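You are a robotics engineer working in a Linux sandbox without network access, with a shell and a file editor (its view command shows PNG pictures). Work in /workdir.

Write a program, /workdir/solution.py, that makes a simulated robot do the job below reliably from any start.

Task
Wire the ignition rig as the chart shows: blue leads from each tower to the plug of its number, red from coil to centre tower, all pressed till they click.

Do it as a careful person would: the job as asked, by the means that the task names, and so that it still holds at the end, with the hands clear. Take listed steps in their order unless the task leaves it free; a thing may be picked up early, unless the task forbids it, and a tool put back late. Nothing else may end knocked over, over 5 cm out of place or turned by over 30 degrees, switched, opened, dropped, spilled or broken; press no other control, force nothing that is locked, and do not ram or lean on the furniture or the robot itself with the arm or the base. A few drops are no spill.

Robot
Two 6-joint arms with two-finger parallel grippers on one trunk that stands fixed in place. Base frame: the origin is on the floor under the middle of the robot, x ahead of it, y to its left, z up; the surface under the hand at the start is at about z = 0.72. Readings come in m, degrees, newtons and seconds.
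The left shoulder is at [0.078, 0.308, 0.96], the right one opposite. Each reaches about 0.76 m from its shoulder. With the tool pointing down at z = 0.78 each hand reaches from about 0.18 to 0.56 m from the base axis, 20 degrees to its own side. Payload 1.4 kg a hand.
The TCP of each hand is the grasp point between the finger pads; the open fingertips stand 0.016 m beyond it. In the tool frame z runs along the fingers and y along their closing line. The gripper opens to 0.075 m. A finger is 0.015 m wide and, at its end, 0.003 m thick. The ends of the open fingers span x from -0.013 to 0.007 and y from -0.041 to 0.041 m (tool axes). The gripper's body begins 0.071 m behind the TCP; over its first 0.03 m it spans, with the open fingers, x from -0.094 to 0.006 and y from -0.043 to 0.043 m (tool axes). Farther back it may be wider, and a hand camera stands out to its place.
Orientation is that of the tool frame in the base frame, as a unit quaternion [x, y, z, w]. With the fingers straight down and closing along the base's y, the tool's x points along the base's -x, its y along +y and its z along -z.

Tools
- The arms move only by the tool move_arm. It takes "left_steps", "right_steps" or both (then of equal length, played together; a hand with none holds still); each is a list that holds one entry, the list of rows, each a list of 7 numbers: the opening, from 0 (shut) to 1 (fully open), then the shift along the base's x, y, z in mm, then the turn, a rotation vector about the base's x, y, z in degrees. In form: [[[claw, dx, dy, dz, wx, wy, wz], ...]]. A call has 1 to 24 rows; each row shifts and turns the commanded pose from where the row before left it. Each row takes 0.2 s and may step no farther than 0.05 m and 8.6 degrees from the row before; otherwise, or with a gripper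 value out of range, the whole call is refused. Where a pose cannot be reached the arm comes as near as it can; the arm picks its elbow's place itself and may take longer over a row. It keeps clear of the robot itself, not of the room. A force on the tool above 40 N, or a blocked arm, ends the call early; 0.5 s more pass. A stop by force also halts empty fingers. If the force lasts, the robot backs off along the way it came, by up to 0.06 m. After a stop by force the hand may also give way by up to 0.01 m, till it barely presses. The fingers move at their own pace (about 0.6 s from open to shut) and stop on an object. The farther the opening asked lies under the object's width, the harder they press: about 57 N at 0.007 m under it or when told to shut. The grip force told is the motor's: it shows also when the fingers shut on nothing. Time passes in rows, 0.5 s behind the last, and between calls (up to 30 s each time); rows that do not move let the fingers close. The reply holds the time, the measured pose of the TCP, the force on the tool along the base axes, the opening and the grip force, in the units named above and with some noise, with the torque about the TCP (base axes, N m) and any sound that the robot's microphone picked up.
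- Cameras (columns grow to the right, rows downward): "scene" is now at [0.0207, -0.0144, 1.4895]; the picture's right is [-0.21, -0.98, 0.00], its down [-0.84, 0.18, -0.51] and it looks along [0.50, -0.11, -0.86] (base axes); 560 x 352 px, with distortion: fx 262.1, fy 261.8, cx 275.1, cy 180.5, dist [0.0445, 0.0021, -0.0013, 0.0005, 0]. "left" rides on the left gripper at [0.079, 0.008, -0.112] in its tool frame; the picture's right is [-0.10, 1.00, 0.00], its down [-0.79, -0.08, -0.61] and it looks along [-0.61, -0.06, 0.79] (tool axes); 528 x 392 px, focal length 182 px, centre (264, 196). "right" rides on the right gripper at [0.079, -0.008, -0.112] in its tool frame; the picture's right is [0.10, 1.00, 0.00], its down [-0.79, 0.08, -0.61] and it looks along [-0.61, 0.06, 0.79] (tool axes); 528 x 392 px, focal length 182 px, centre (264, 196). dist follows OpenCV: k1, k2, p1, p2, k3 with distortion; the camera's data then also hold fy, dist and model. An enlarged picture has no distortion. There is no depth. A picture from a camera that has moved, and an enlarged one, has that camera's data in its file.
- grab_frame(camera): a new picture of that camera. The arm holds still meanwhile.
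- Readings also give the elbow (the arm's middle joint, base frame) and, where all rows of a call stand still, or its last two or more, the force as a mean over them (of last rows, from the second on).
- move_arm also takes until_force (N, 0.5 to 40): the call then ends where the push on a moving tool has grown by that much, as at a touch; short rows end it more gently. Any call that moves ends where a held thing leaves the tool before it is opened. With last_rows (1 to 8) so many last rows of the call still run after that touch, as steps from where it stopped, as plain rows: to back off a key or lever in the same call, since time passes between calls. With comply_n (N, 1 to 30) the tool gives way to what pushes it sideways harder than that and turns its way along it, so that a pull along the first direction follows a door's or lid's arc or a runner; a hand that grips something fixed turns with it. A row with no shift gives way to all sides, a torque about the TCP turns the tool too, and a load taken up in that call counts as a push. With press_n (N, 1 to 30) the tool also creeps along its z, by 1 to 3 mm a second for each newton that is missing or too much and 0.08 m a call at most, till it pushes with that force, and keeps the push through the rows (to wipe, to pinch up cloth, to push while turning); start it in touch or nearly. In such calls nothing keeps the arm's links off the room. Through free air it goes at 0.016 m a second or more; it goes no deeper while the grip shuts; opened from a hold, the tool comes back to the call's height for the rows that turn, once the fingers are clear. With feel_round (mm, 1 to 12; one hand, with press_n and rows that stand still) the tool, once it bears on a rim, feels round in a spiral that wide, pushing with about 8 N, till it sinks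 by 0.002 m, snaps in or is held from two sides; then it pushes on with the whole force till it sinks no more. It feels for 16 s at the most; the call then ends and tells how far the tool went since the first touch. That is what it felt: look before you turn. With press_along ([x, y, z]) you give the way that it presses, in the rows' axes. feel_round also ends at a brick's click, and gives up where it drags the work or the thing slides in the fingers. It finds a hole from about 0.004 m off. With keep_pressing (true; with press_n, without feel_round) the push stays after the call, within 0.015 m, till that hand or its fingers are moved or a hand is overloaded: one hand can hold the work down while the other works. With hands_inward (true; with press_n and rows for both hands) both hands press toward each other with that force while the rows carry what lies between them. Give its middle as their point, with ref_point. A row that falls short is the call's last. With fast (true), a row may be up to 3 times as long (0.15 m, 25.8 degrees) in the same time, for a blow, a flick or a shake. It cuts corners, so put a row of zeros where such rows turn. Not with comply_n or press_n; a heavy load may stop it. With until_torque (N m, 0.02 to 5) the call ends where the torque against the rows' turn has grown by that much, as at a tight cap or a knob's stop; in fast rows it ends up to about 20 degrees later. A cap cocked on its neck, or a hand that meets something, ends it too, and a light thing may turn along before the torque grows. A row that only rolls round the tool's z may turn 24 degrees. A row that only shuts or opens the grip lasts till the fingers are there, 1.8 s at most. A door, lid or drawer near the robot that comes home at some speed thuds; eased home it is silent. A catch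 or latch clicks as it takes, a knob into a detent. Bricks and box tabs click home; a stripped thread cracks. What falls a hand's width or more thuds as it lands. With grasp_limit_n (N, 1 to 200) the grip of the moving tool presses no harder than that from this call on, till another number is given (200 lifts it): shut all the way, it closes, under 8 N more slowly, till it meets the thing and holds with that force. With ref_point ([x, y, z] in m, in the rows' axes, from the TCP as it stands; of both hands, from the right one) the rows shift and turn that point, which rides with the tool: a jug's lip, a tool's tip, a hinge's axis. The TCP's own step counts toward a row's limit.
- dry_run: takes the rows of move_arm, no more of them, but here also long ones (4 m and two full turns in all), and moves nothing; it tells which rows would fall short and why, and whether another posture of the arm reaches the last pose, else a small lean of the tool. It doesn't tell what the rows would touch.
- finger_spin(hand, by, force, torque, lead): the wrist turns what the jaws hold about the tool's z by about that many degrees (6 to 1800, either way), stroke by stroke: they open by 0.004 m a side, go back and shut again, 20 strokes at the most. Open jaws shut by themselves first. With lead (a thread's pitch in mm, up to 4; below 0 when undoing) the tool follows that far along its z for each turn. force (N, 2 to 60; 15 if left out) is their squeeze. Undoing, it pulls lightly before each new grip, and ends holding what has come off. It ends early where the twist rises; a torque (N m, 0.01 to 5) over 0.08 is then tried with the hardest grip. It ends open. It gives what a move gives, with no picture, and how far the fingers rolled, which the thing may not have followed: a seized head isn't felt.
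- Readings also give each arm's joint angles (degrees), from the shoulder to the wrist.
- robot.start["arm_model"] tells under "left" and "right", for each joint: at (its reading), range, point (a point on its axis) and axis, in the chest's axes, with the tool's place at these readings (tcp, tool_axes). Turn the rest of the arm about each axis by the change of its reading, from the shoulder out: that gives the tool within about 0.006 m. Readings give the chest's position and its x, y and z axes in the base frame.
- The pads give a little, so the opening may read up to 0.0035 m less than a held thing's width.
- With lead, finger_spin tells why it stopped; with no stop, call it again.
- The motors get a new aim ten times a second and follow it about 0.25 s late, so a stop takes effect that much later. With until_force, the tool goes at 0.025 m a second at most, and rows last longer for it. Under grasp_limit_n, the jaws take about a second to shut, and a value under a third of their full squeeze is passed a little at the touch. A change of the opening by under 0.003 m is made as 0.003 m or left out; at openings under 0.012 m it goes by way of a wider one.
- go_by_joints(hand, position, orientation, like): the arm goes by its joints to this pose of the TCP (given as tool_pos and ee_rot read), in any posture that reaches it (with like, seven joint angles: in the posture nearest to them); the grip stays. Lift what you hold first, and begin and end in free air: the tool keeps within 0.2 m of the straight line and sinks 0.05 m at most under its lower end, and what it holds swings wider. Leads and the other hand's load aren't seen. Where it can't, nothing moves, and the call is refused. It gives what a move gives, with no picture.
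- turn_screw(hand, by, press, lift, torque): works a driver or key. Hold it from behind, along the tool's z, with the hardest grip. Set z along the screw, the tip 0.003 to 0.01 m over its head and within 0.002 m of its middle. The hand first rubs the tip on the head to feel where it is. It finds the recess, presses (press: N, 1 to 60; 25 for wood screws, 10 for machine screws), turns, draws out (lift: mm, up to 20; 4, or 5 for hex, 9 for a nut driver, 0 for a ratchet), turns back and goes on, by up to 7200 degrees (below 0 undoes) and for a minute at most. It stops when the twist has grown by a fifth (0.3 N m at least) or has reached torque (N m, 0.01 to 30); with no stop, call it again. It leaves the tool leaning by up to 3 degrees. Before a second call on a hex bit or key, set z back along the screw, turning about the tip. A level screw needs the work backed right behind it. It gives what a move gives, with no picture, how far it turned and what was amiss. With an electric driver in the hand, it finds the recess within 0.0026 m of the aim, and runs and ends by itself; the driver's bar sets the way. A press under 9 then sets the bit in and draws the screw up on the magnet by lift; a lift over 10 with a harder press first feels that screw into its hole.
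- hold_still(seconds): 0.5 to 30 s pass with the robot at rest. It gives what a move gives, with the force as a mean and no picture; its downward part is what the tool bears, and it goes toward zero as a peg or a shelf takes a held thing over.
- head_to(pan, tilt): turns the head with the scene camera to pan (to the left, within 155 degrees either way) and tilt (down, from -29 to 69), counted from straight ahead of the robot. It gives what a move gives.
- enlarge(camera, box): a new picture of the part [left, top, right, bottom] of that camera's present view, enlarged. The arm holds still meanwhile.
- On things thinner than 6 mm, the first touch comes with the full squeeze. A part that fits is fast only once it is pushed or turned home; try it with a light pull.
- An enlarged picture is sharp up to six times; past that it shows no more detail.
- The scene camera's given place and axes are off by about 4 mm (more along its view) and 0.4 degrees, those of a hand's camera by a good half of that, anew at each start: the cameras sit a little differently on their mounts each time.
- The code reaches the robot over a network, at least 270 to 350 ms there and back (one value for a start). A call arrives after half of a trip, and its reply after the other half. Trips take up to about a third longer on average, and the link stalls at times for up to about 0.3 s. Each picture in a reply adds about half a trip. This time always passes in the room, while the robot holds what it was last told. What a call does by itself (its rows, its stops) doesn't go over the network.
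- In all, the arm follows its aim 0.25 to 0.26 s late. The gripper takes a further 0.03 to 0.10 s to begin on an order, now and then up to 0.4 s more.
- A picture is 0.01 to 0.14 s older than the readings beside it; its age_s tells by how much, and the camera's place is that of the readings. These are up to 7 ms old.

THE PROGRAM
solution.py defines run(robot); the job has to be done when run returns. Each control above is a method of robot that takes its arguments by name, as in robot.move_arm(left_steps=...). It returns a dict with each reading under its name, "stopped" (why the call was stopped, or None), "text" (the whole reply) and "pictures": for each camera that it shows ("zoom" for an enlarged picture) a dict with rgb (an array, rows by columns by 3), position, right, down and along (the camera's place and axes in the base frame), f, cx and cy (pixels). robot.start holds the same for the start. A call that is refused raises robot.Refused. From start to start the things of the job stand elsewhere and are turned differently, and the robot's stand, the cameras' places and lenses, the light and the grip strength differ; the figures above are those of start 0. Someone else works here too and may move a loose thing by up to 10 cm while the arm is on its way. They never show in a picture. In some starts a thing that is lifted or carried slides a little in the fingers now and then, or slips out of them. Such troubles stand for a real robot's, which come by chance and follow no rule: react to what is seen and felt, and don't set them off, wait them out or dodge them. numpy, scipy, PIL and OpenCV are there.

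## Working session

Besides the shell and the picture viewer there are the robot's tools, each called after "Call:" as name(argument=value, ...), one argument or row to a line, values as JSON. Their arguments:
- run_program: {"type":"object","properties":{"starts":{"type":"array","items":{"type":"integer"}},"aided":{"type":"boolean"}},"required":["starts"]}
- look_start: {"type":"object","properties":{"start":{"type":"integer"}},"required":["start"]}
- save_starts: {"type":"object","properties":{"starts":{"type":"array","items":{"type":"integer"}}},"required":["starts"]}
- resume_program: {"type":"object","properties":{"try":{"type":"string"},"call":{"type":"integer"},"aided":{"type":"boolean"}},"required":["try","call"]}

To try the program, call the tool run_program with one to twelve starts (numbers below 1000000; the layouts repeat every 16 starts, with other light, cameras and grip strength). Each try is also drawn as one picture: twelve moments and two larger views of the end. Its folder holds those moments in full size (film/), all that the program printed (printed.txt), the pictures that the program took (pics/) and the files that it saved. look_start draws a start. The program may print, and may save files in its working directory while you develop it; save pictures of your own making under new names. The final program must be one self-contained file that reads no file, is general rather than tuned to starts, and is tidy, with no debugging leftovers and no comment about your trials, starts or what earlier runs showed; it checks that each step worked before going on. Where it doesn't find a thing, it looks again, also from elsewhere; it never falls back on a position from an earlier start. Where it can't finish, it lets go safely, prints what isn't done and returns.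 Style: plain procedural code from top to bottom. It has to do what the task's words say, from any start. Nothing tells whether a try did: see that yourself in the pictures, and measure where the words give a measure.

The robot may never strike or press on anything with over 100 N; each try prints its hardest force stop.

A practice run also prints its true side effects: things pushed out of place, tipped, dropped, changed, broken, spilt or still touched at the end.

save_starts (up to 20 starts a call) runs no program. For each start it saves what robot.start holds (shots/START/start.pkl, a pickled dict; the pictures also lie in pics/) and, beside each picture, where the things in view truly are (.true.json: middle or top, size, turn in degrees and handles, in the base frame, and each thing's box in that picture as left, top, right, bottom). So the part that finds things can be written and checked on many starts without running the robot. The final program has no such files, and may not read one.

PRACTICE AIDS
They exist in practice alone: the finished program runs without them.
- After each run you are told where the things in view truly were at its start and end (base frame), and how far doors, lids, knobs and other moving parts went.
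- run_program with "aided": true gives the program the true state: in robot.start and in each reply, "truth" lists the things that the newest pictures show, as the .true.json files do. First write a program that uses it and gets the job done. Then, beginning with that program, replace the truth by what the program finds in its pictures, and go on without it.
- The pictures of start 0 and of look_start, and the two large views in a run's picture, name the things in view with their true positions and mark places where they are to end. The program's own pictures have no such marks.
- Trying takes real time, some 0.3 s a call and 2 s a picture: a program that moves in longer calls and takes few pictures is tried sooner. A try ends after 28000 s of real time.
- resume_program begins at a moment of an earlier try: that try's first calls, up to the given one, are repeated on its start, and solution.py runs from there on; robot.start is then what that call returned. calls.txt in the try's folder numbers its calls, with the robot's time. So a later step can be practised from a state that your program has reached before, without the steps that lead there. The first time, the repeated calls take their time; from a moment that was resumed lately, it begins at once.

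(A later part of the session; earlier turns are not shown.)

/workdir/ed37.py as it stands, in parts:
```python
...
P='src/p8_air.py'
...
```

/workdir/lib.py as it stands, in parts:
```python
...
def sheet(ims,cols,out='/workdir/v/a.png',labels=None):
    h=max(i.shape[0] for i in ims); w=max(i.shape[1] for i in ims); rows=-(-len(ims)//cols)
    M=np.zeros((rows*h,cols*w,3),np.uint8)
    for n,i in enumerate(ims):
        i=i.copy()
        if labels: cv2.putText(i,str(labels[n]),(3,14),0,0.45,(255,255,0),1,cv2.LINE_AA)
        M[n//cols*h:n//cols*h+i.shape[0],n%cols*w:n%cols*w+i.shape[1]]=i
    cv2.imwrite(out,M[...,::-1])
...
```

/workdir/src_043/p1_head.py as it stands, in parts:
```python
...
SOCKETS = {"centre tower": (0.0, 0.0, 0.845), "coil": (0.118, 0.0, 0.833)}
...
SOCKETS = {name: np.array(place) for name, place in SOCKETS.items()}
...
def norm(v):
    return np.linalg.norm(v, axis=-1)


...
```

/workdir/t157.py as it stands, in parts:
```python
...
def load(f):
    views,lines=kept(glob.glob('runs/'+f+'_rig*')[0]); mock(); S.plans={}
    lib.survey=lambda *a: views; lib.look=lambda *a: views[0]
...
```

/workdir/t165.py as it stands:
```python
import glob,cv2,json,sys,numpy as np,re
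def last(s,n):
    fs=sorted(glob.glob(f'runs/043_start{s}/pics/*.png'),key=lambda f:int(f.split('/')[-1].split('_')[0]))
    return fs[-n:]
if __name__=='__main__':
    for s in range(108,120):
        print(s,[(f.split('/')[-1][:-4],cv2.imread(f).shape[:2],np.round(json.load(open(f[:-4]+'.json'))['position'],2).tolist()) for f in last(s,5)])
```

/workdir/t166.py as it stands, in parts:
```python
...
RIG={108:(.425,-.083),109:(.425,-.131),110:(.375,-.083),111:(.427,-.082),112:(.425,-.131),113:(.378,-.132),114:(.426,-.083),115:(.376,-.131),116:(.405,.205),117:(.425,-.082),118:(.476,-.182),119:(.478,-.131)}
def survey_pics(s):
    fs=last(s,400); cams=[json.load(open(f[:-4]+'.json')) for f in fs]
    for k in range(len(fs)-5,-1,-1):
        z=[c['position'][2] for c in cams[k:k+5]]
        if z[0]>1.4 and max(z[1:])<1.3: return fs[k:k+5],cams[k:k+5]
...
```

View /workdir/v/a.png

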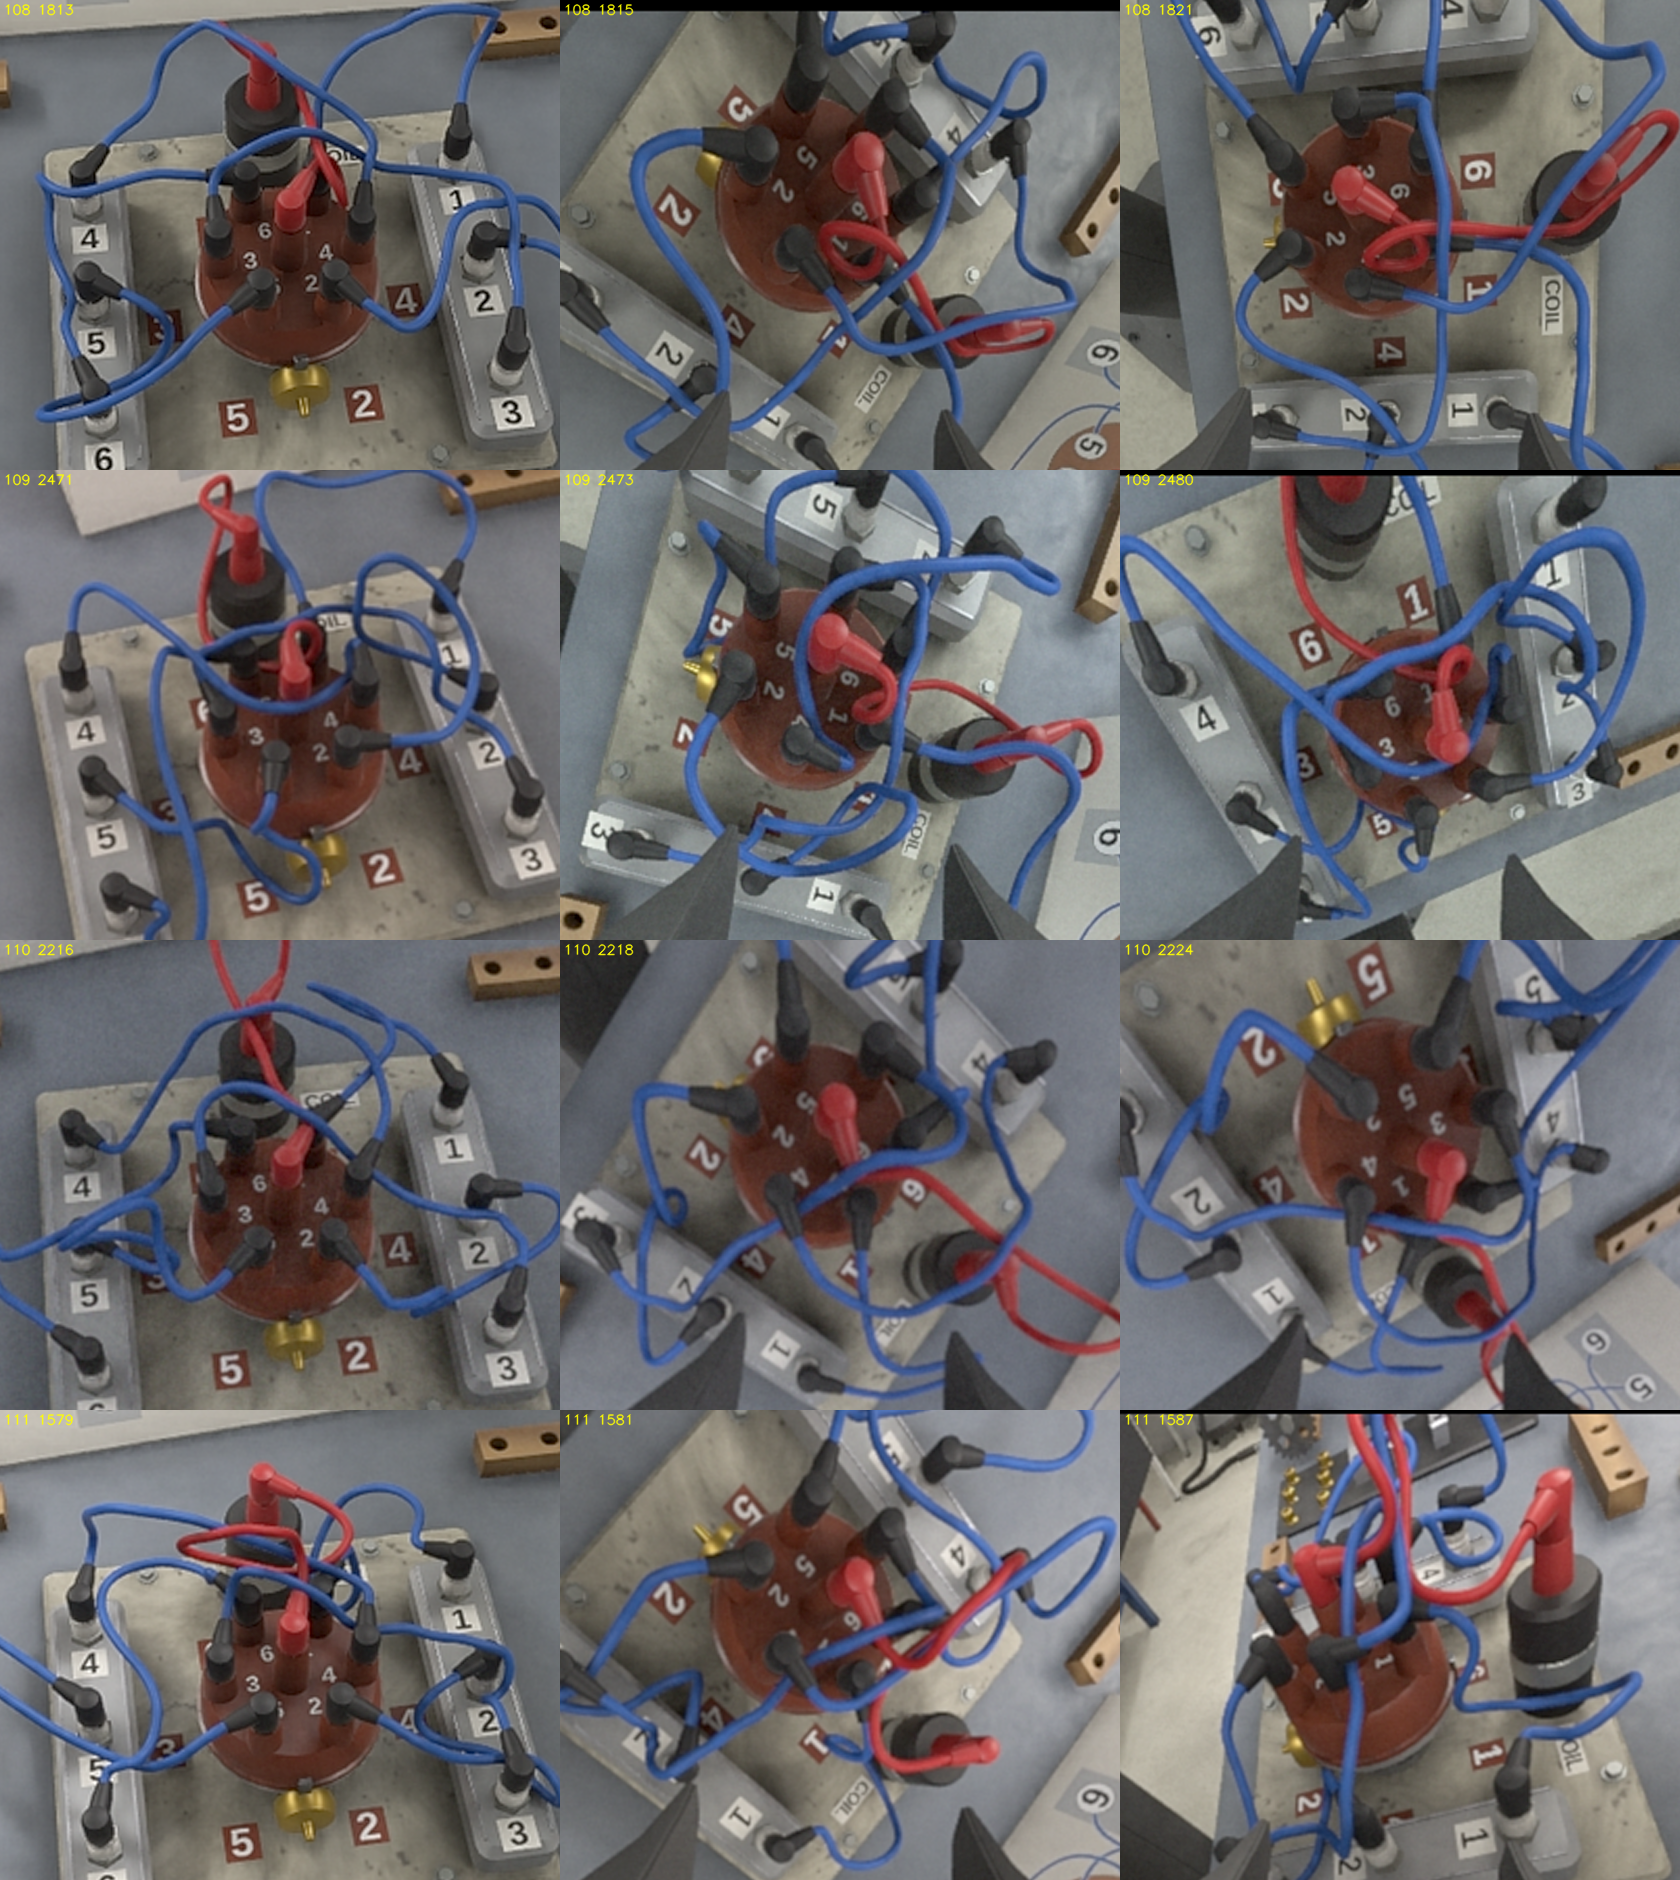

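View /workdir/v/b.png

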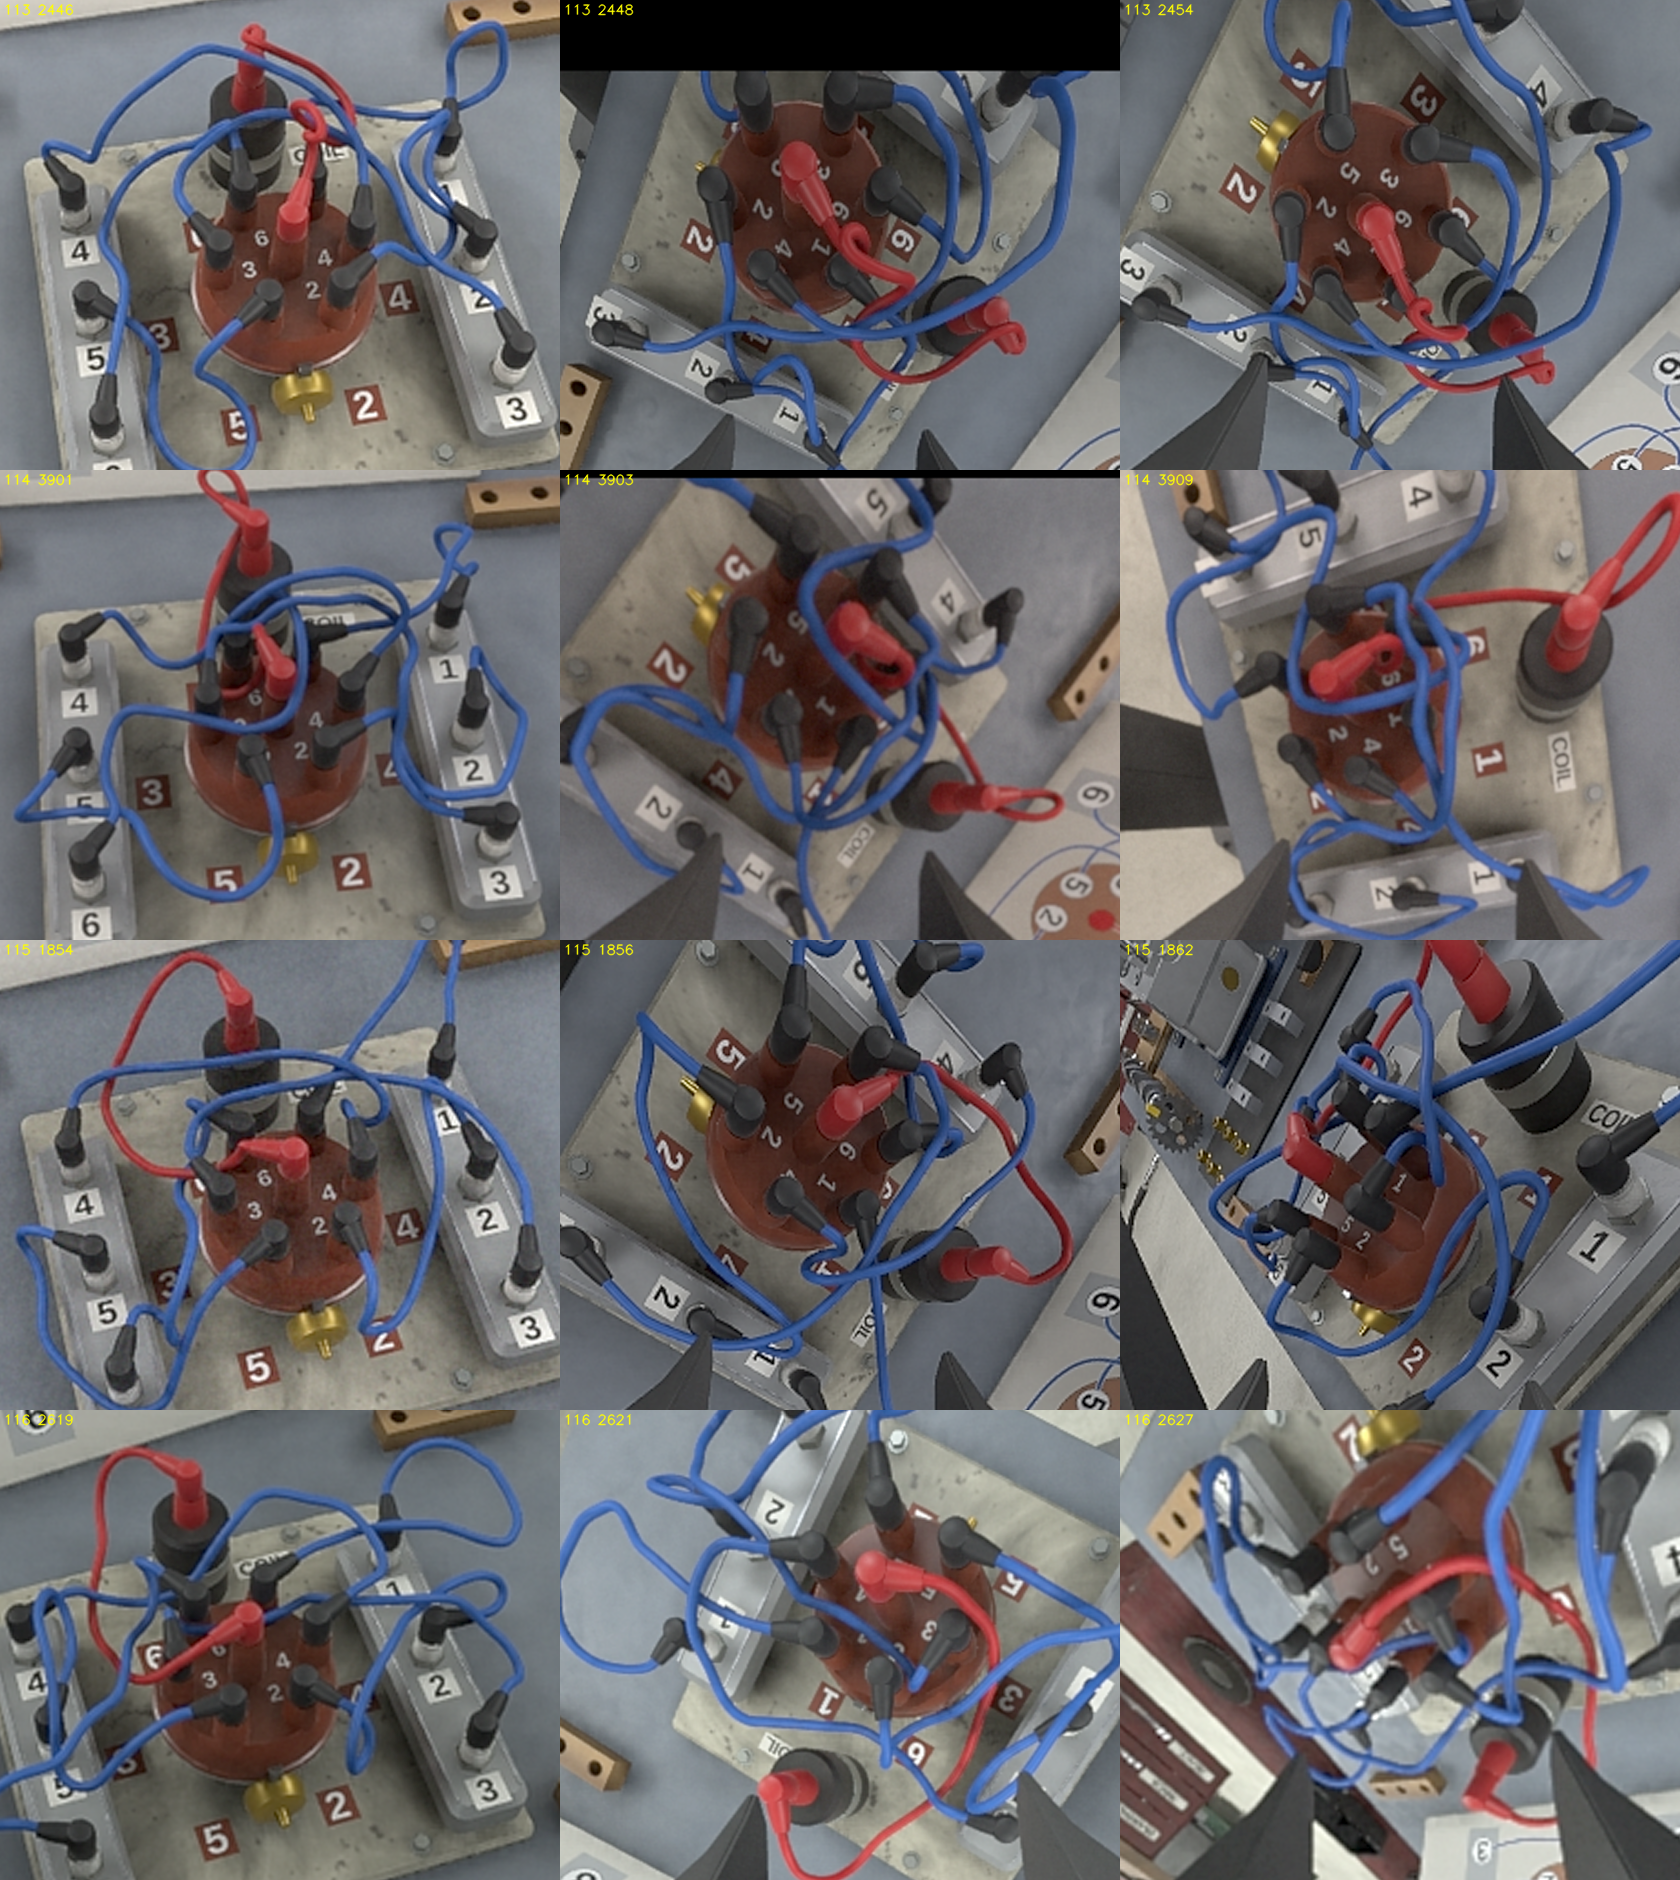

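View /workdir/v/c.png

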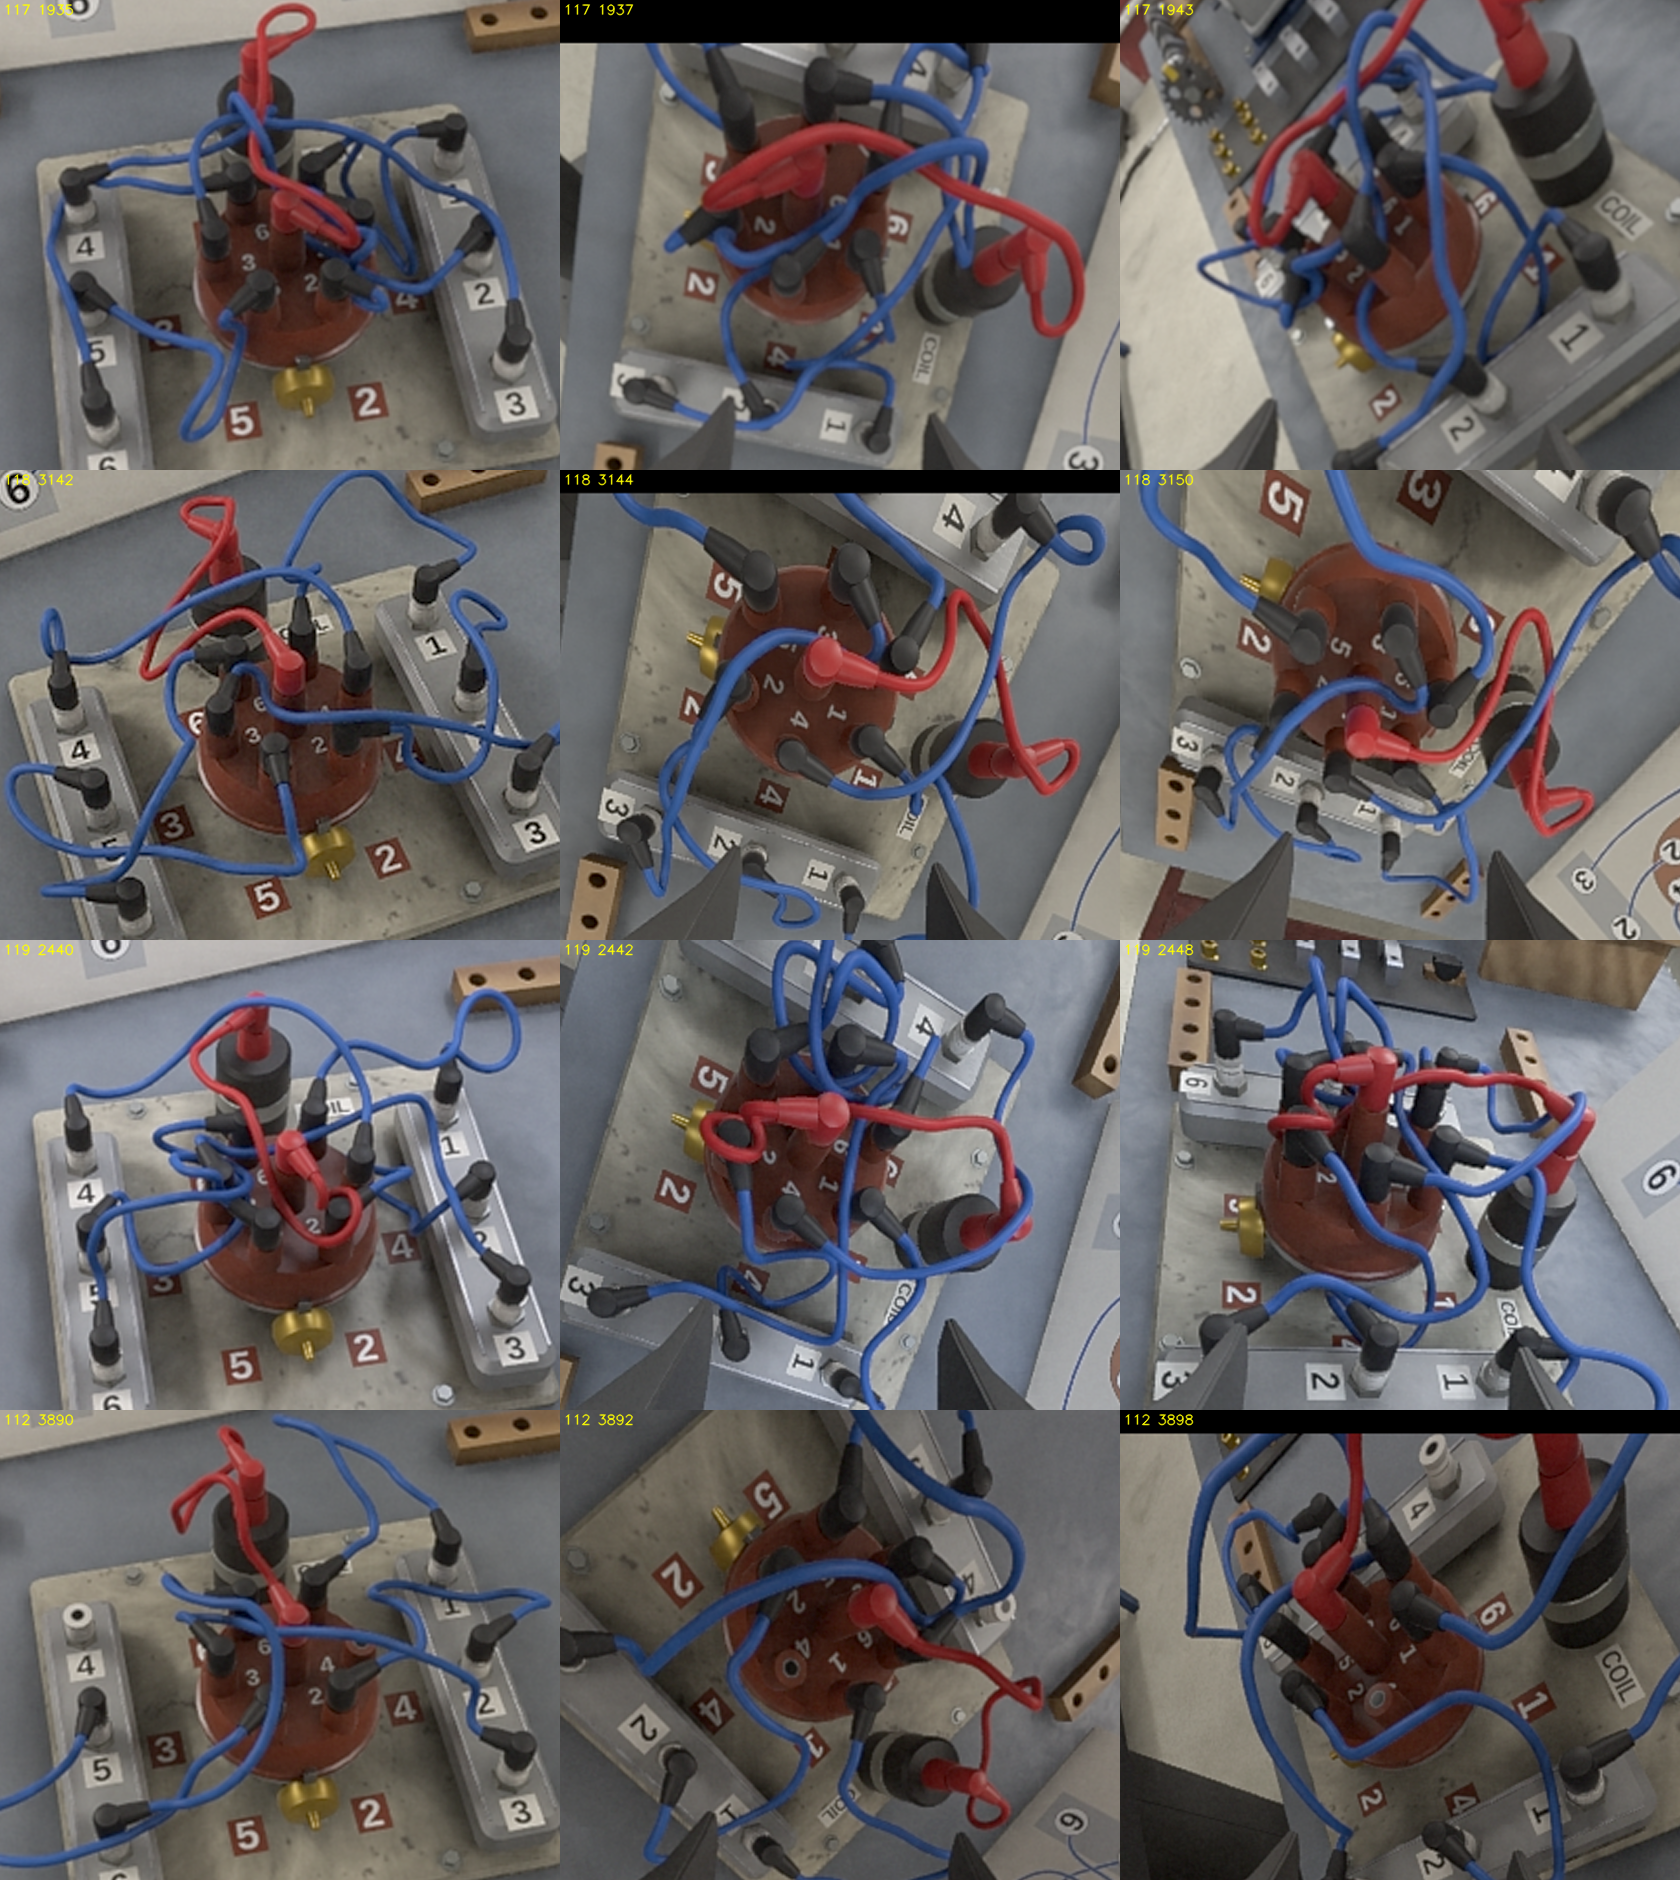

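```bash
cd /workdir; cat > t167.py <<'E'
from t166 import *
from lib import SOCKETS
from scipy.optimize import least_squares
D={108:[(.384,-.055,.828),(.421,.032,.793),(.507,-.204,.792),(.468,-.104,.828),(.356,-.204,.794),(.431,-.04,.829),(.383,-.107,.828),(.423,-.209,.792),(.462,-.054,.828),(.356,.04,.793)],
109:[(.419,-.016,.793),(.382,-.109,.828),(.357,-.251,.792),(.431,-.088,.829),(.463,-.104,.828),(.346,-.017,.792),(.468,-.153,.828),(.506,-.256,.792),(.43,-.247,.792),(.387,-.16,.828)],
110:[(.305,.043,.792),(.413,-.054,.828),(.371,.032,.792),(.334,-.056,.829),(.332,-.107,.828),(.374,-.209,.792),(.38,-.128,.828),(.445,.034,.792),(.457,-.2,.792),(.415,-.108,.828)],
111:[(.384,-.109,.828),(.422,-.196,.792),(.43,.043,.793),(.386,-.054,.828),(.431,-.125,.83),(.507,.036,.792),(.467,-.108,.828),(.503,-.196,.792),(.467,-.057,.828),(.356,.036,.794)],
113:[(.306,-.014,.793),(.418,-.112,.828),(.343,-.159,.828),(.381,-.249,.792),(.307,-.251,.792),(.381,-.087,.829),(.418,-.155,.828),(.456,-.254,.793),(.37,-.017,.792),(.335,-.106,.828)],
114:[(.392,-.11,.828),(.432,-.203,.792),(.462,-.11,.828),(.506,-.206,.792),(.355,.033,.795),(.468,-.064,.828),(.419,.042,.792),(.382,-.063,.828),(.431,-.041,.83),(.351,-.195,.794)],
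115:[(.379,-.006,.792),(.335,-.105,.829),(.416,-.106,.828),(.306,-.015,.792),(.332,-.153,.828),(.382,-.251,.793),(.382,-.174,.828),(.456,-.014,.793),(.381,-.087,.829),(.306,-.254,.794)],
116:[(.483,.117,.792),(.382,.16,.828),(.441,.215,.828),(.538,.179,.792),(.254,.246,.792),(.406,.254,.828),(.43,.175,.828),(.368,.342,.793),(.37,.241,.828),(.432,.069,.793)],
117:[(.384,-.108,.828),(.421,-.197,.793),(.356,-.203,.793),(.431,-.039,.83),(.357,.039,.793),(.461,-.054,.828),(.465,-.109,.828),(.501,-.195,.793),(.385,-.055,.828),(.42,.034,.793)],
118:[(.513,-.154,.828),(.402,-.056,.792),(.479,-.057,.792),(.432,-.159,.829),(.436,-.21,.828),(.481,-.305,.793),(.48,-.144,.828),(.404,-.308,.792),(.552,-.309,.792),(.518,-.205,.829)],
119:[(.407,-.013,.793),(.512,-.104,.828),(.406,-.248,.793),(.481,-.088,.828),(.442,-.159,.828),(.471,-.246,.792),(.557,-.012,.792),(.481,-.176,.829),(.518,-.156,.828),(.557,-.253,.792)]}
names=[n for n in SOCKETS if n[-1].isdigit()]; P=np.array([SOCKETS[n] for n in names])
for s,b in D.items():
    b=np.array(b)
    def dist(x):
        R=np.array([[np.cos(x[2]),-np.sin(x[2])],[np.sin(x[2]),np.cos(x[2])]])
        return np.linalg.norm(b[:,None,:2]-(P[:,:2]@R.T+x[:2]),axis=-1)+(np.abs(b[:,None,2]-P[:,2])>0.02)
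    r=min((least_squares(lambda x:dist(x).min(1),[*RIG[s],a]) for a in (0,0.4,0.8,-0.4)),key=lambda r:r.cost)
    k=dist(r.x).argmin(1); pairs=[(names[i],names[j]) for i,j in k.reshape(-1,2)]
    print(s,np.round(r.x,3),'worst %.0f mm'%(1000*dist(r.x).min(1).max()),all(a[-1]==c[-1] and a!=c for a,c in pairs),''.join(a[-1] for a,_ in pairs))
fs,cs=survey_pics(114); ims=[];lab=[]
for name,p in (('plug 6',(.351,.038,.795)),('plug 3',(.351,-.202,.795)),('plug 5',(.426,.038,.795))):
  for f,c in zip(fs,cs):
    im=cv2.imread(f)[...,::-1]; q=np.array(p)-c['position']; d=q@c['along']; u=c['cx']+c['f']*(q@c['right'])/d; v=c['cy']+c['f']*(q@c['down'])/d; k=300/(0.11*c['f']/d)
    ims.append((255*(cv2.warpAffine(im,np.array([[k,0,150-k*u],[0,k,150-k*v]]),(300,300),flags=cv2.INTER_CUBIC)/255.)**0.7).astype(np.uint8)); lab.append(name)
sheet(ims,5,labels=lab)
E
python3 t167.py
```

```text
108 [ 0.427 -0.083  0.008] worst 9 mm True 51326
109 [ 0.426 -0.132  0.038] worst 8 mm True 53612
110 [ 0.375 -0.083  0.01 ] worst 9 mm True 65241
111 [ 0.428 -0.081 -0.015] worst 11 mm True 25416
113 [ 0.379 -0.132  0.016] worst 9 mm True 62315
114 [ 0.427 -0.084  0.009] worst 10 mm True 21653
115 [ 0.379 -0.131  0.004] worst 10 mm True 56243
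116 [0.398 0.207 0.778] worst 9 mm True 21643
117 [ 0.426 -0.081  0.005] worst 8 mm True 23615
118 [ 0.477 -0.183  0.003] worst 9 mm True 65231
119 [ 0.48  -0.131 -0.01 ] worst 9 mm True 63241
```

View /workdir/runs/043_start112/film.png

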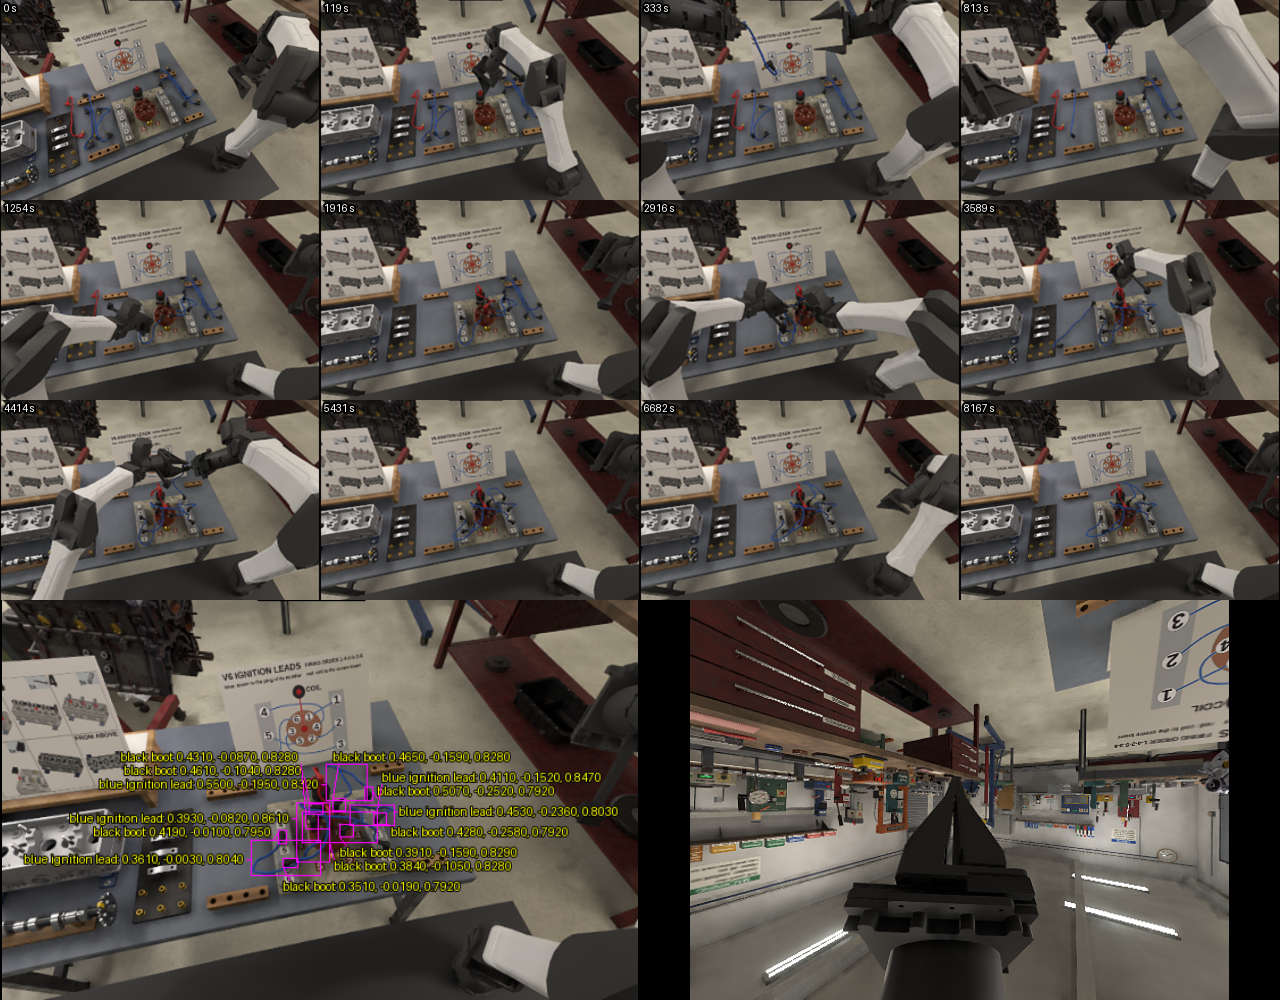

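View /workdir/v/a.png

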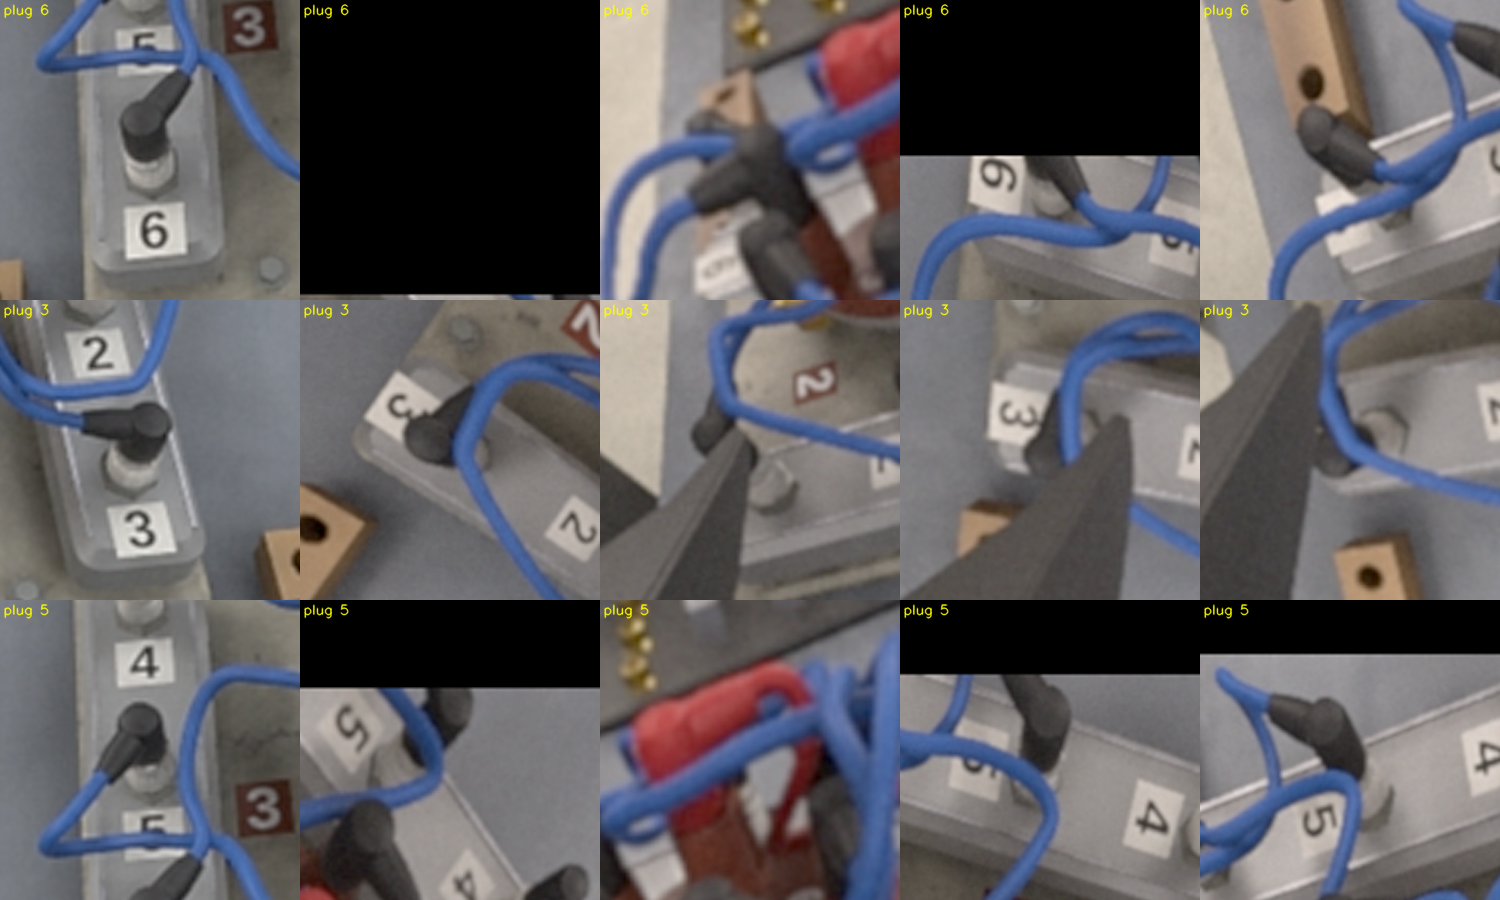

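```bash
cd /workdir; cat > t168.py <<'E'
from t166 import *
fs=last(112,9999); out=[]
for f in fs:
    c=json.load(open(f[:-4]+'.json'))
    if c['position'][2]>1.4:
        p=np.array([0.45,-0.3,0.73])-c['position']; d=p@c['along']; u=c['cx']+c['f']*(p@c['right'])/d; v=c['cy']+c['f']*(p@c['down'])/d
        h,w=cv2.imread(f).shape[:2]
        if c['f']<520 and 30<u<w-30 and 30<v<h-30: out.append((f,c))
print(len(out),[f.split('/')[-1][:-9] for f,_ in out])
ims=[];lab=[]
out=[o for o in out if int(o[0].split('/')[-1].split('_')[0])<2100]
for f,c in out[::max(1,len(out)//30+1)]:
    im=cv2.imread(f)[...,::-1]; p=np.array([0.42,-0.3,0.73])-c['position']; d=p@c['along']; u=c['cx']+c['f']*(p@c['right'])/d; v=c['cy']+c['f']*(p@c['down'])/d; k=300/(0.62*c['f']/d)
    ims.append(cv2.warpAffine(im,np.array([[k,0,150-k*u],[0,k,130-k*v]]),(300,260),flags=cv2.INTER_CUBIC)); lab.append(f.split('/')[-1][:-9])
sheet(ims,6,out='/workdir/v/b.png',labels=lab)
E
python3 t168.py | cut -c1-900
```

```text
105 ['000_', '005_', '008_', '062', '350', '514', '699', '711', '955', '967', '978', '1075', '1268', '1638', '1884', '1895', '2327', '2338', '2349', '2362', '2373', '2386', '2398', '2419', '2441', '2452', '2465', '2478', '2489', '2501', '2513', '2526', '2567', '2579', '2590', '2603', '2615', '2666', '2678', '2690', '2702', '2714', '2772', '2784', '2795', '2808', '2819', '2846', '2857', '2870', '2904', '2915', '2926', '2938', '2950', '2962', '2975', '2995', '3018', '3031', '3043', '3055', '3066', '3118', '3129', '3140', '3153', '3165', '3176', '3232', '3243', '3254', '3266', '3279', '3346', '3357', '3369', '3380', '3392', '3442', '3453', '3465', '3477', '3488', '3541', '3552', '3564', '3576', '3588', '3600', '3666', '3677', '3688', '3700', '3711', '3724', '3735', '3782', '3793', '3806', '3819',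 '3830', '3842', '3854', '3867']
```

View /workdir/v/b.png

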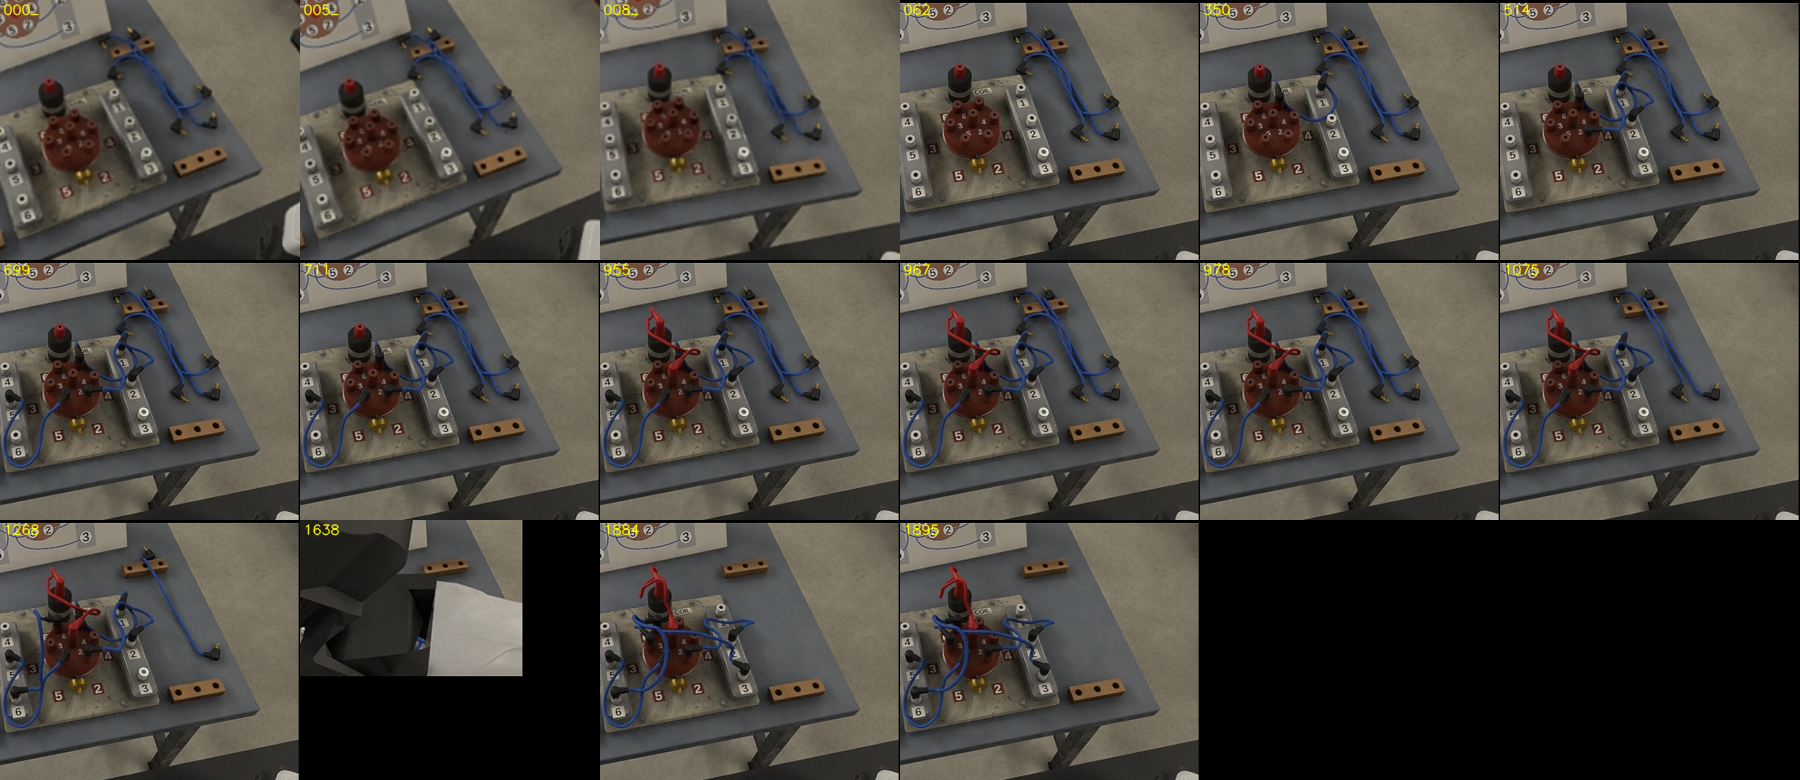

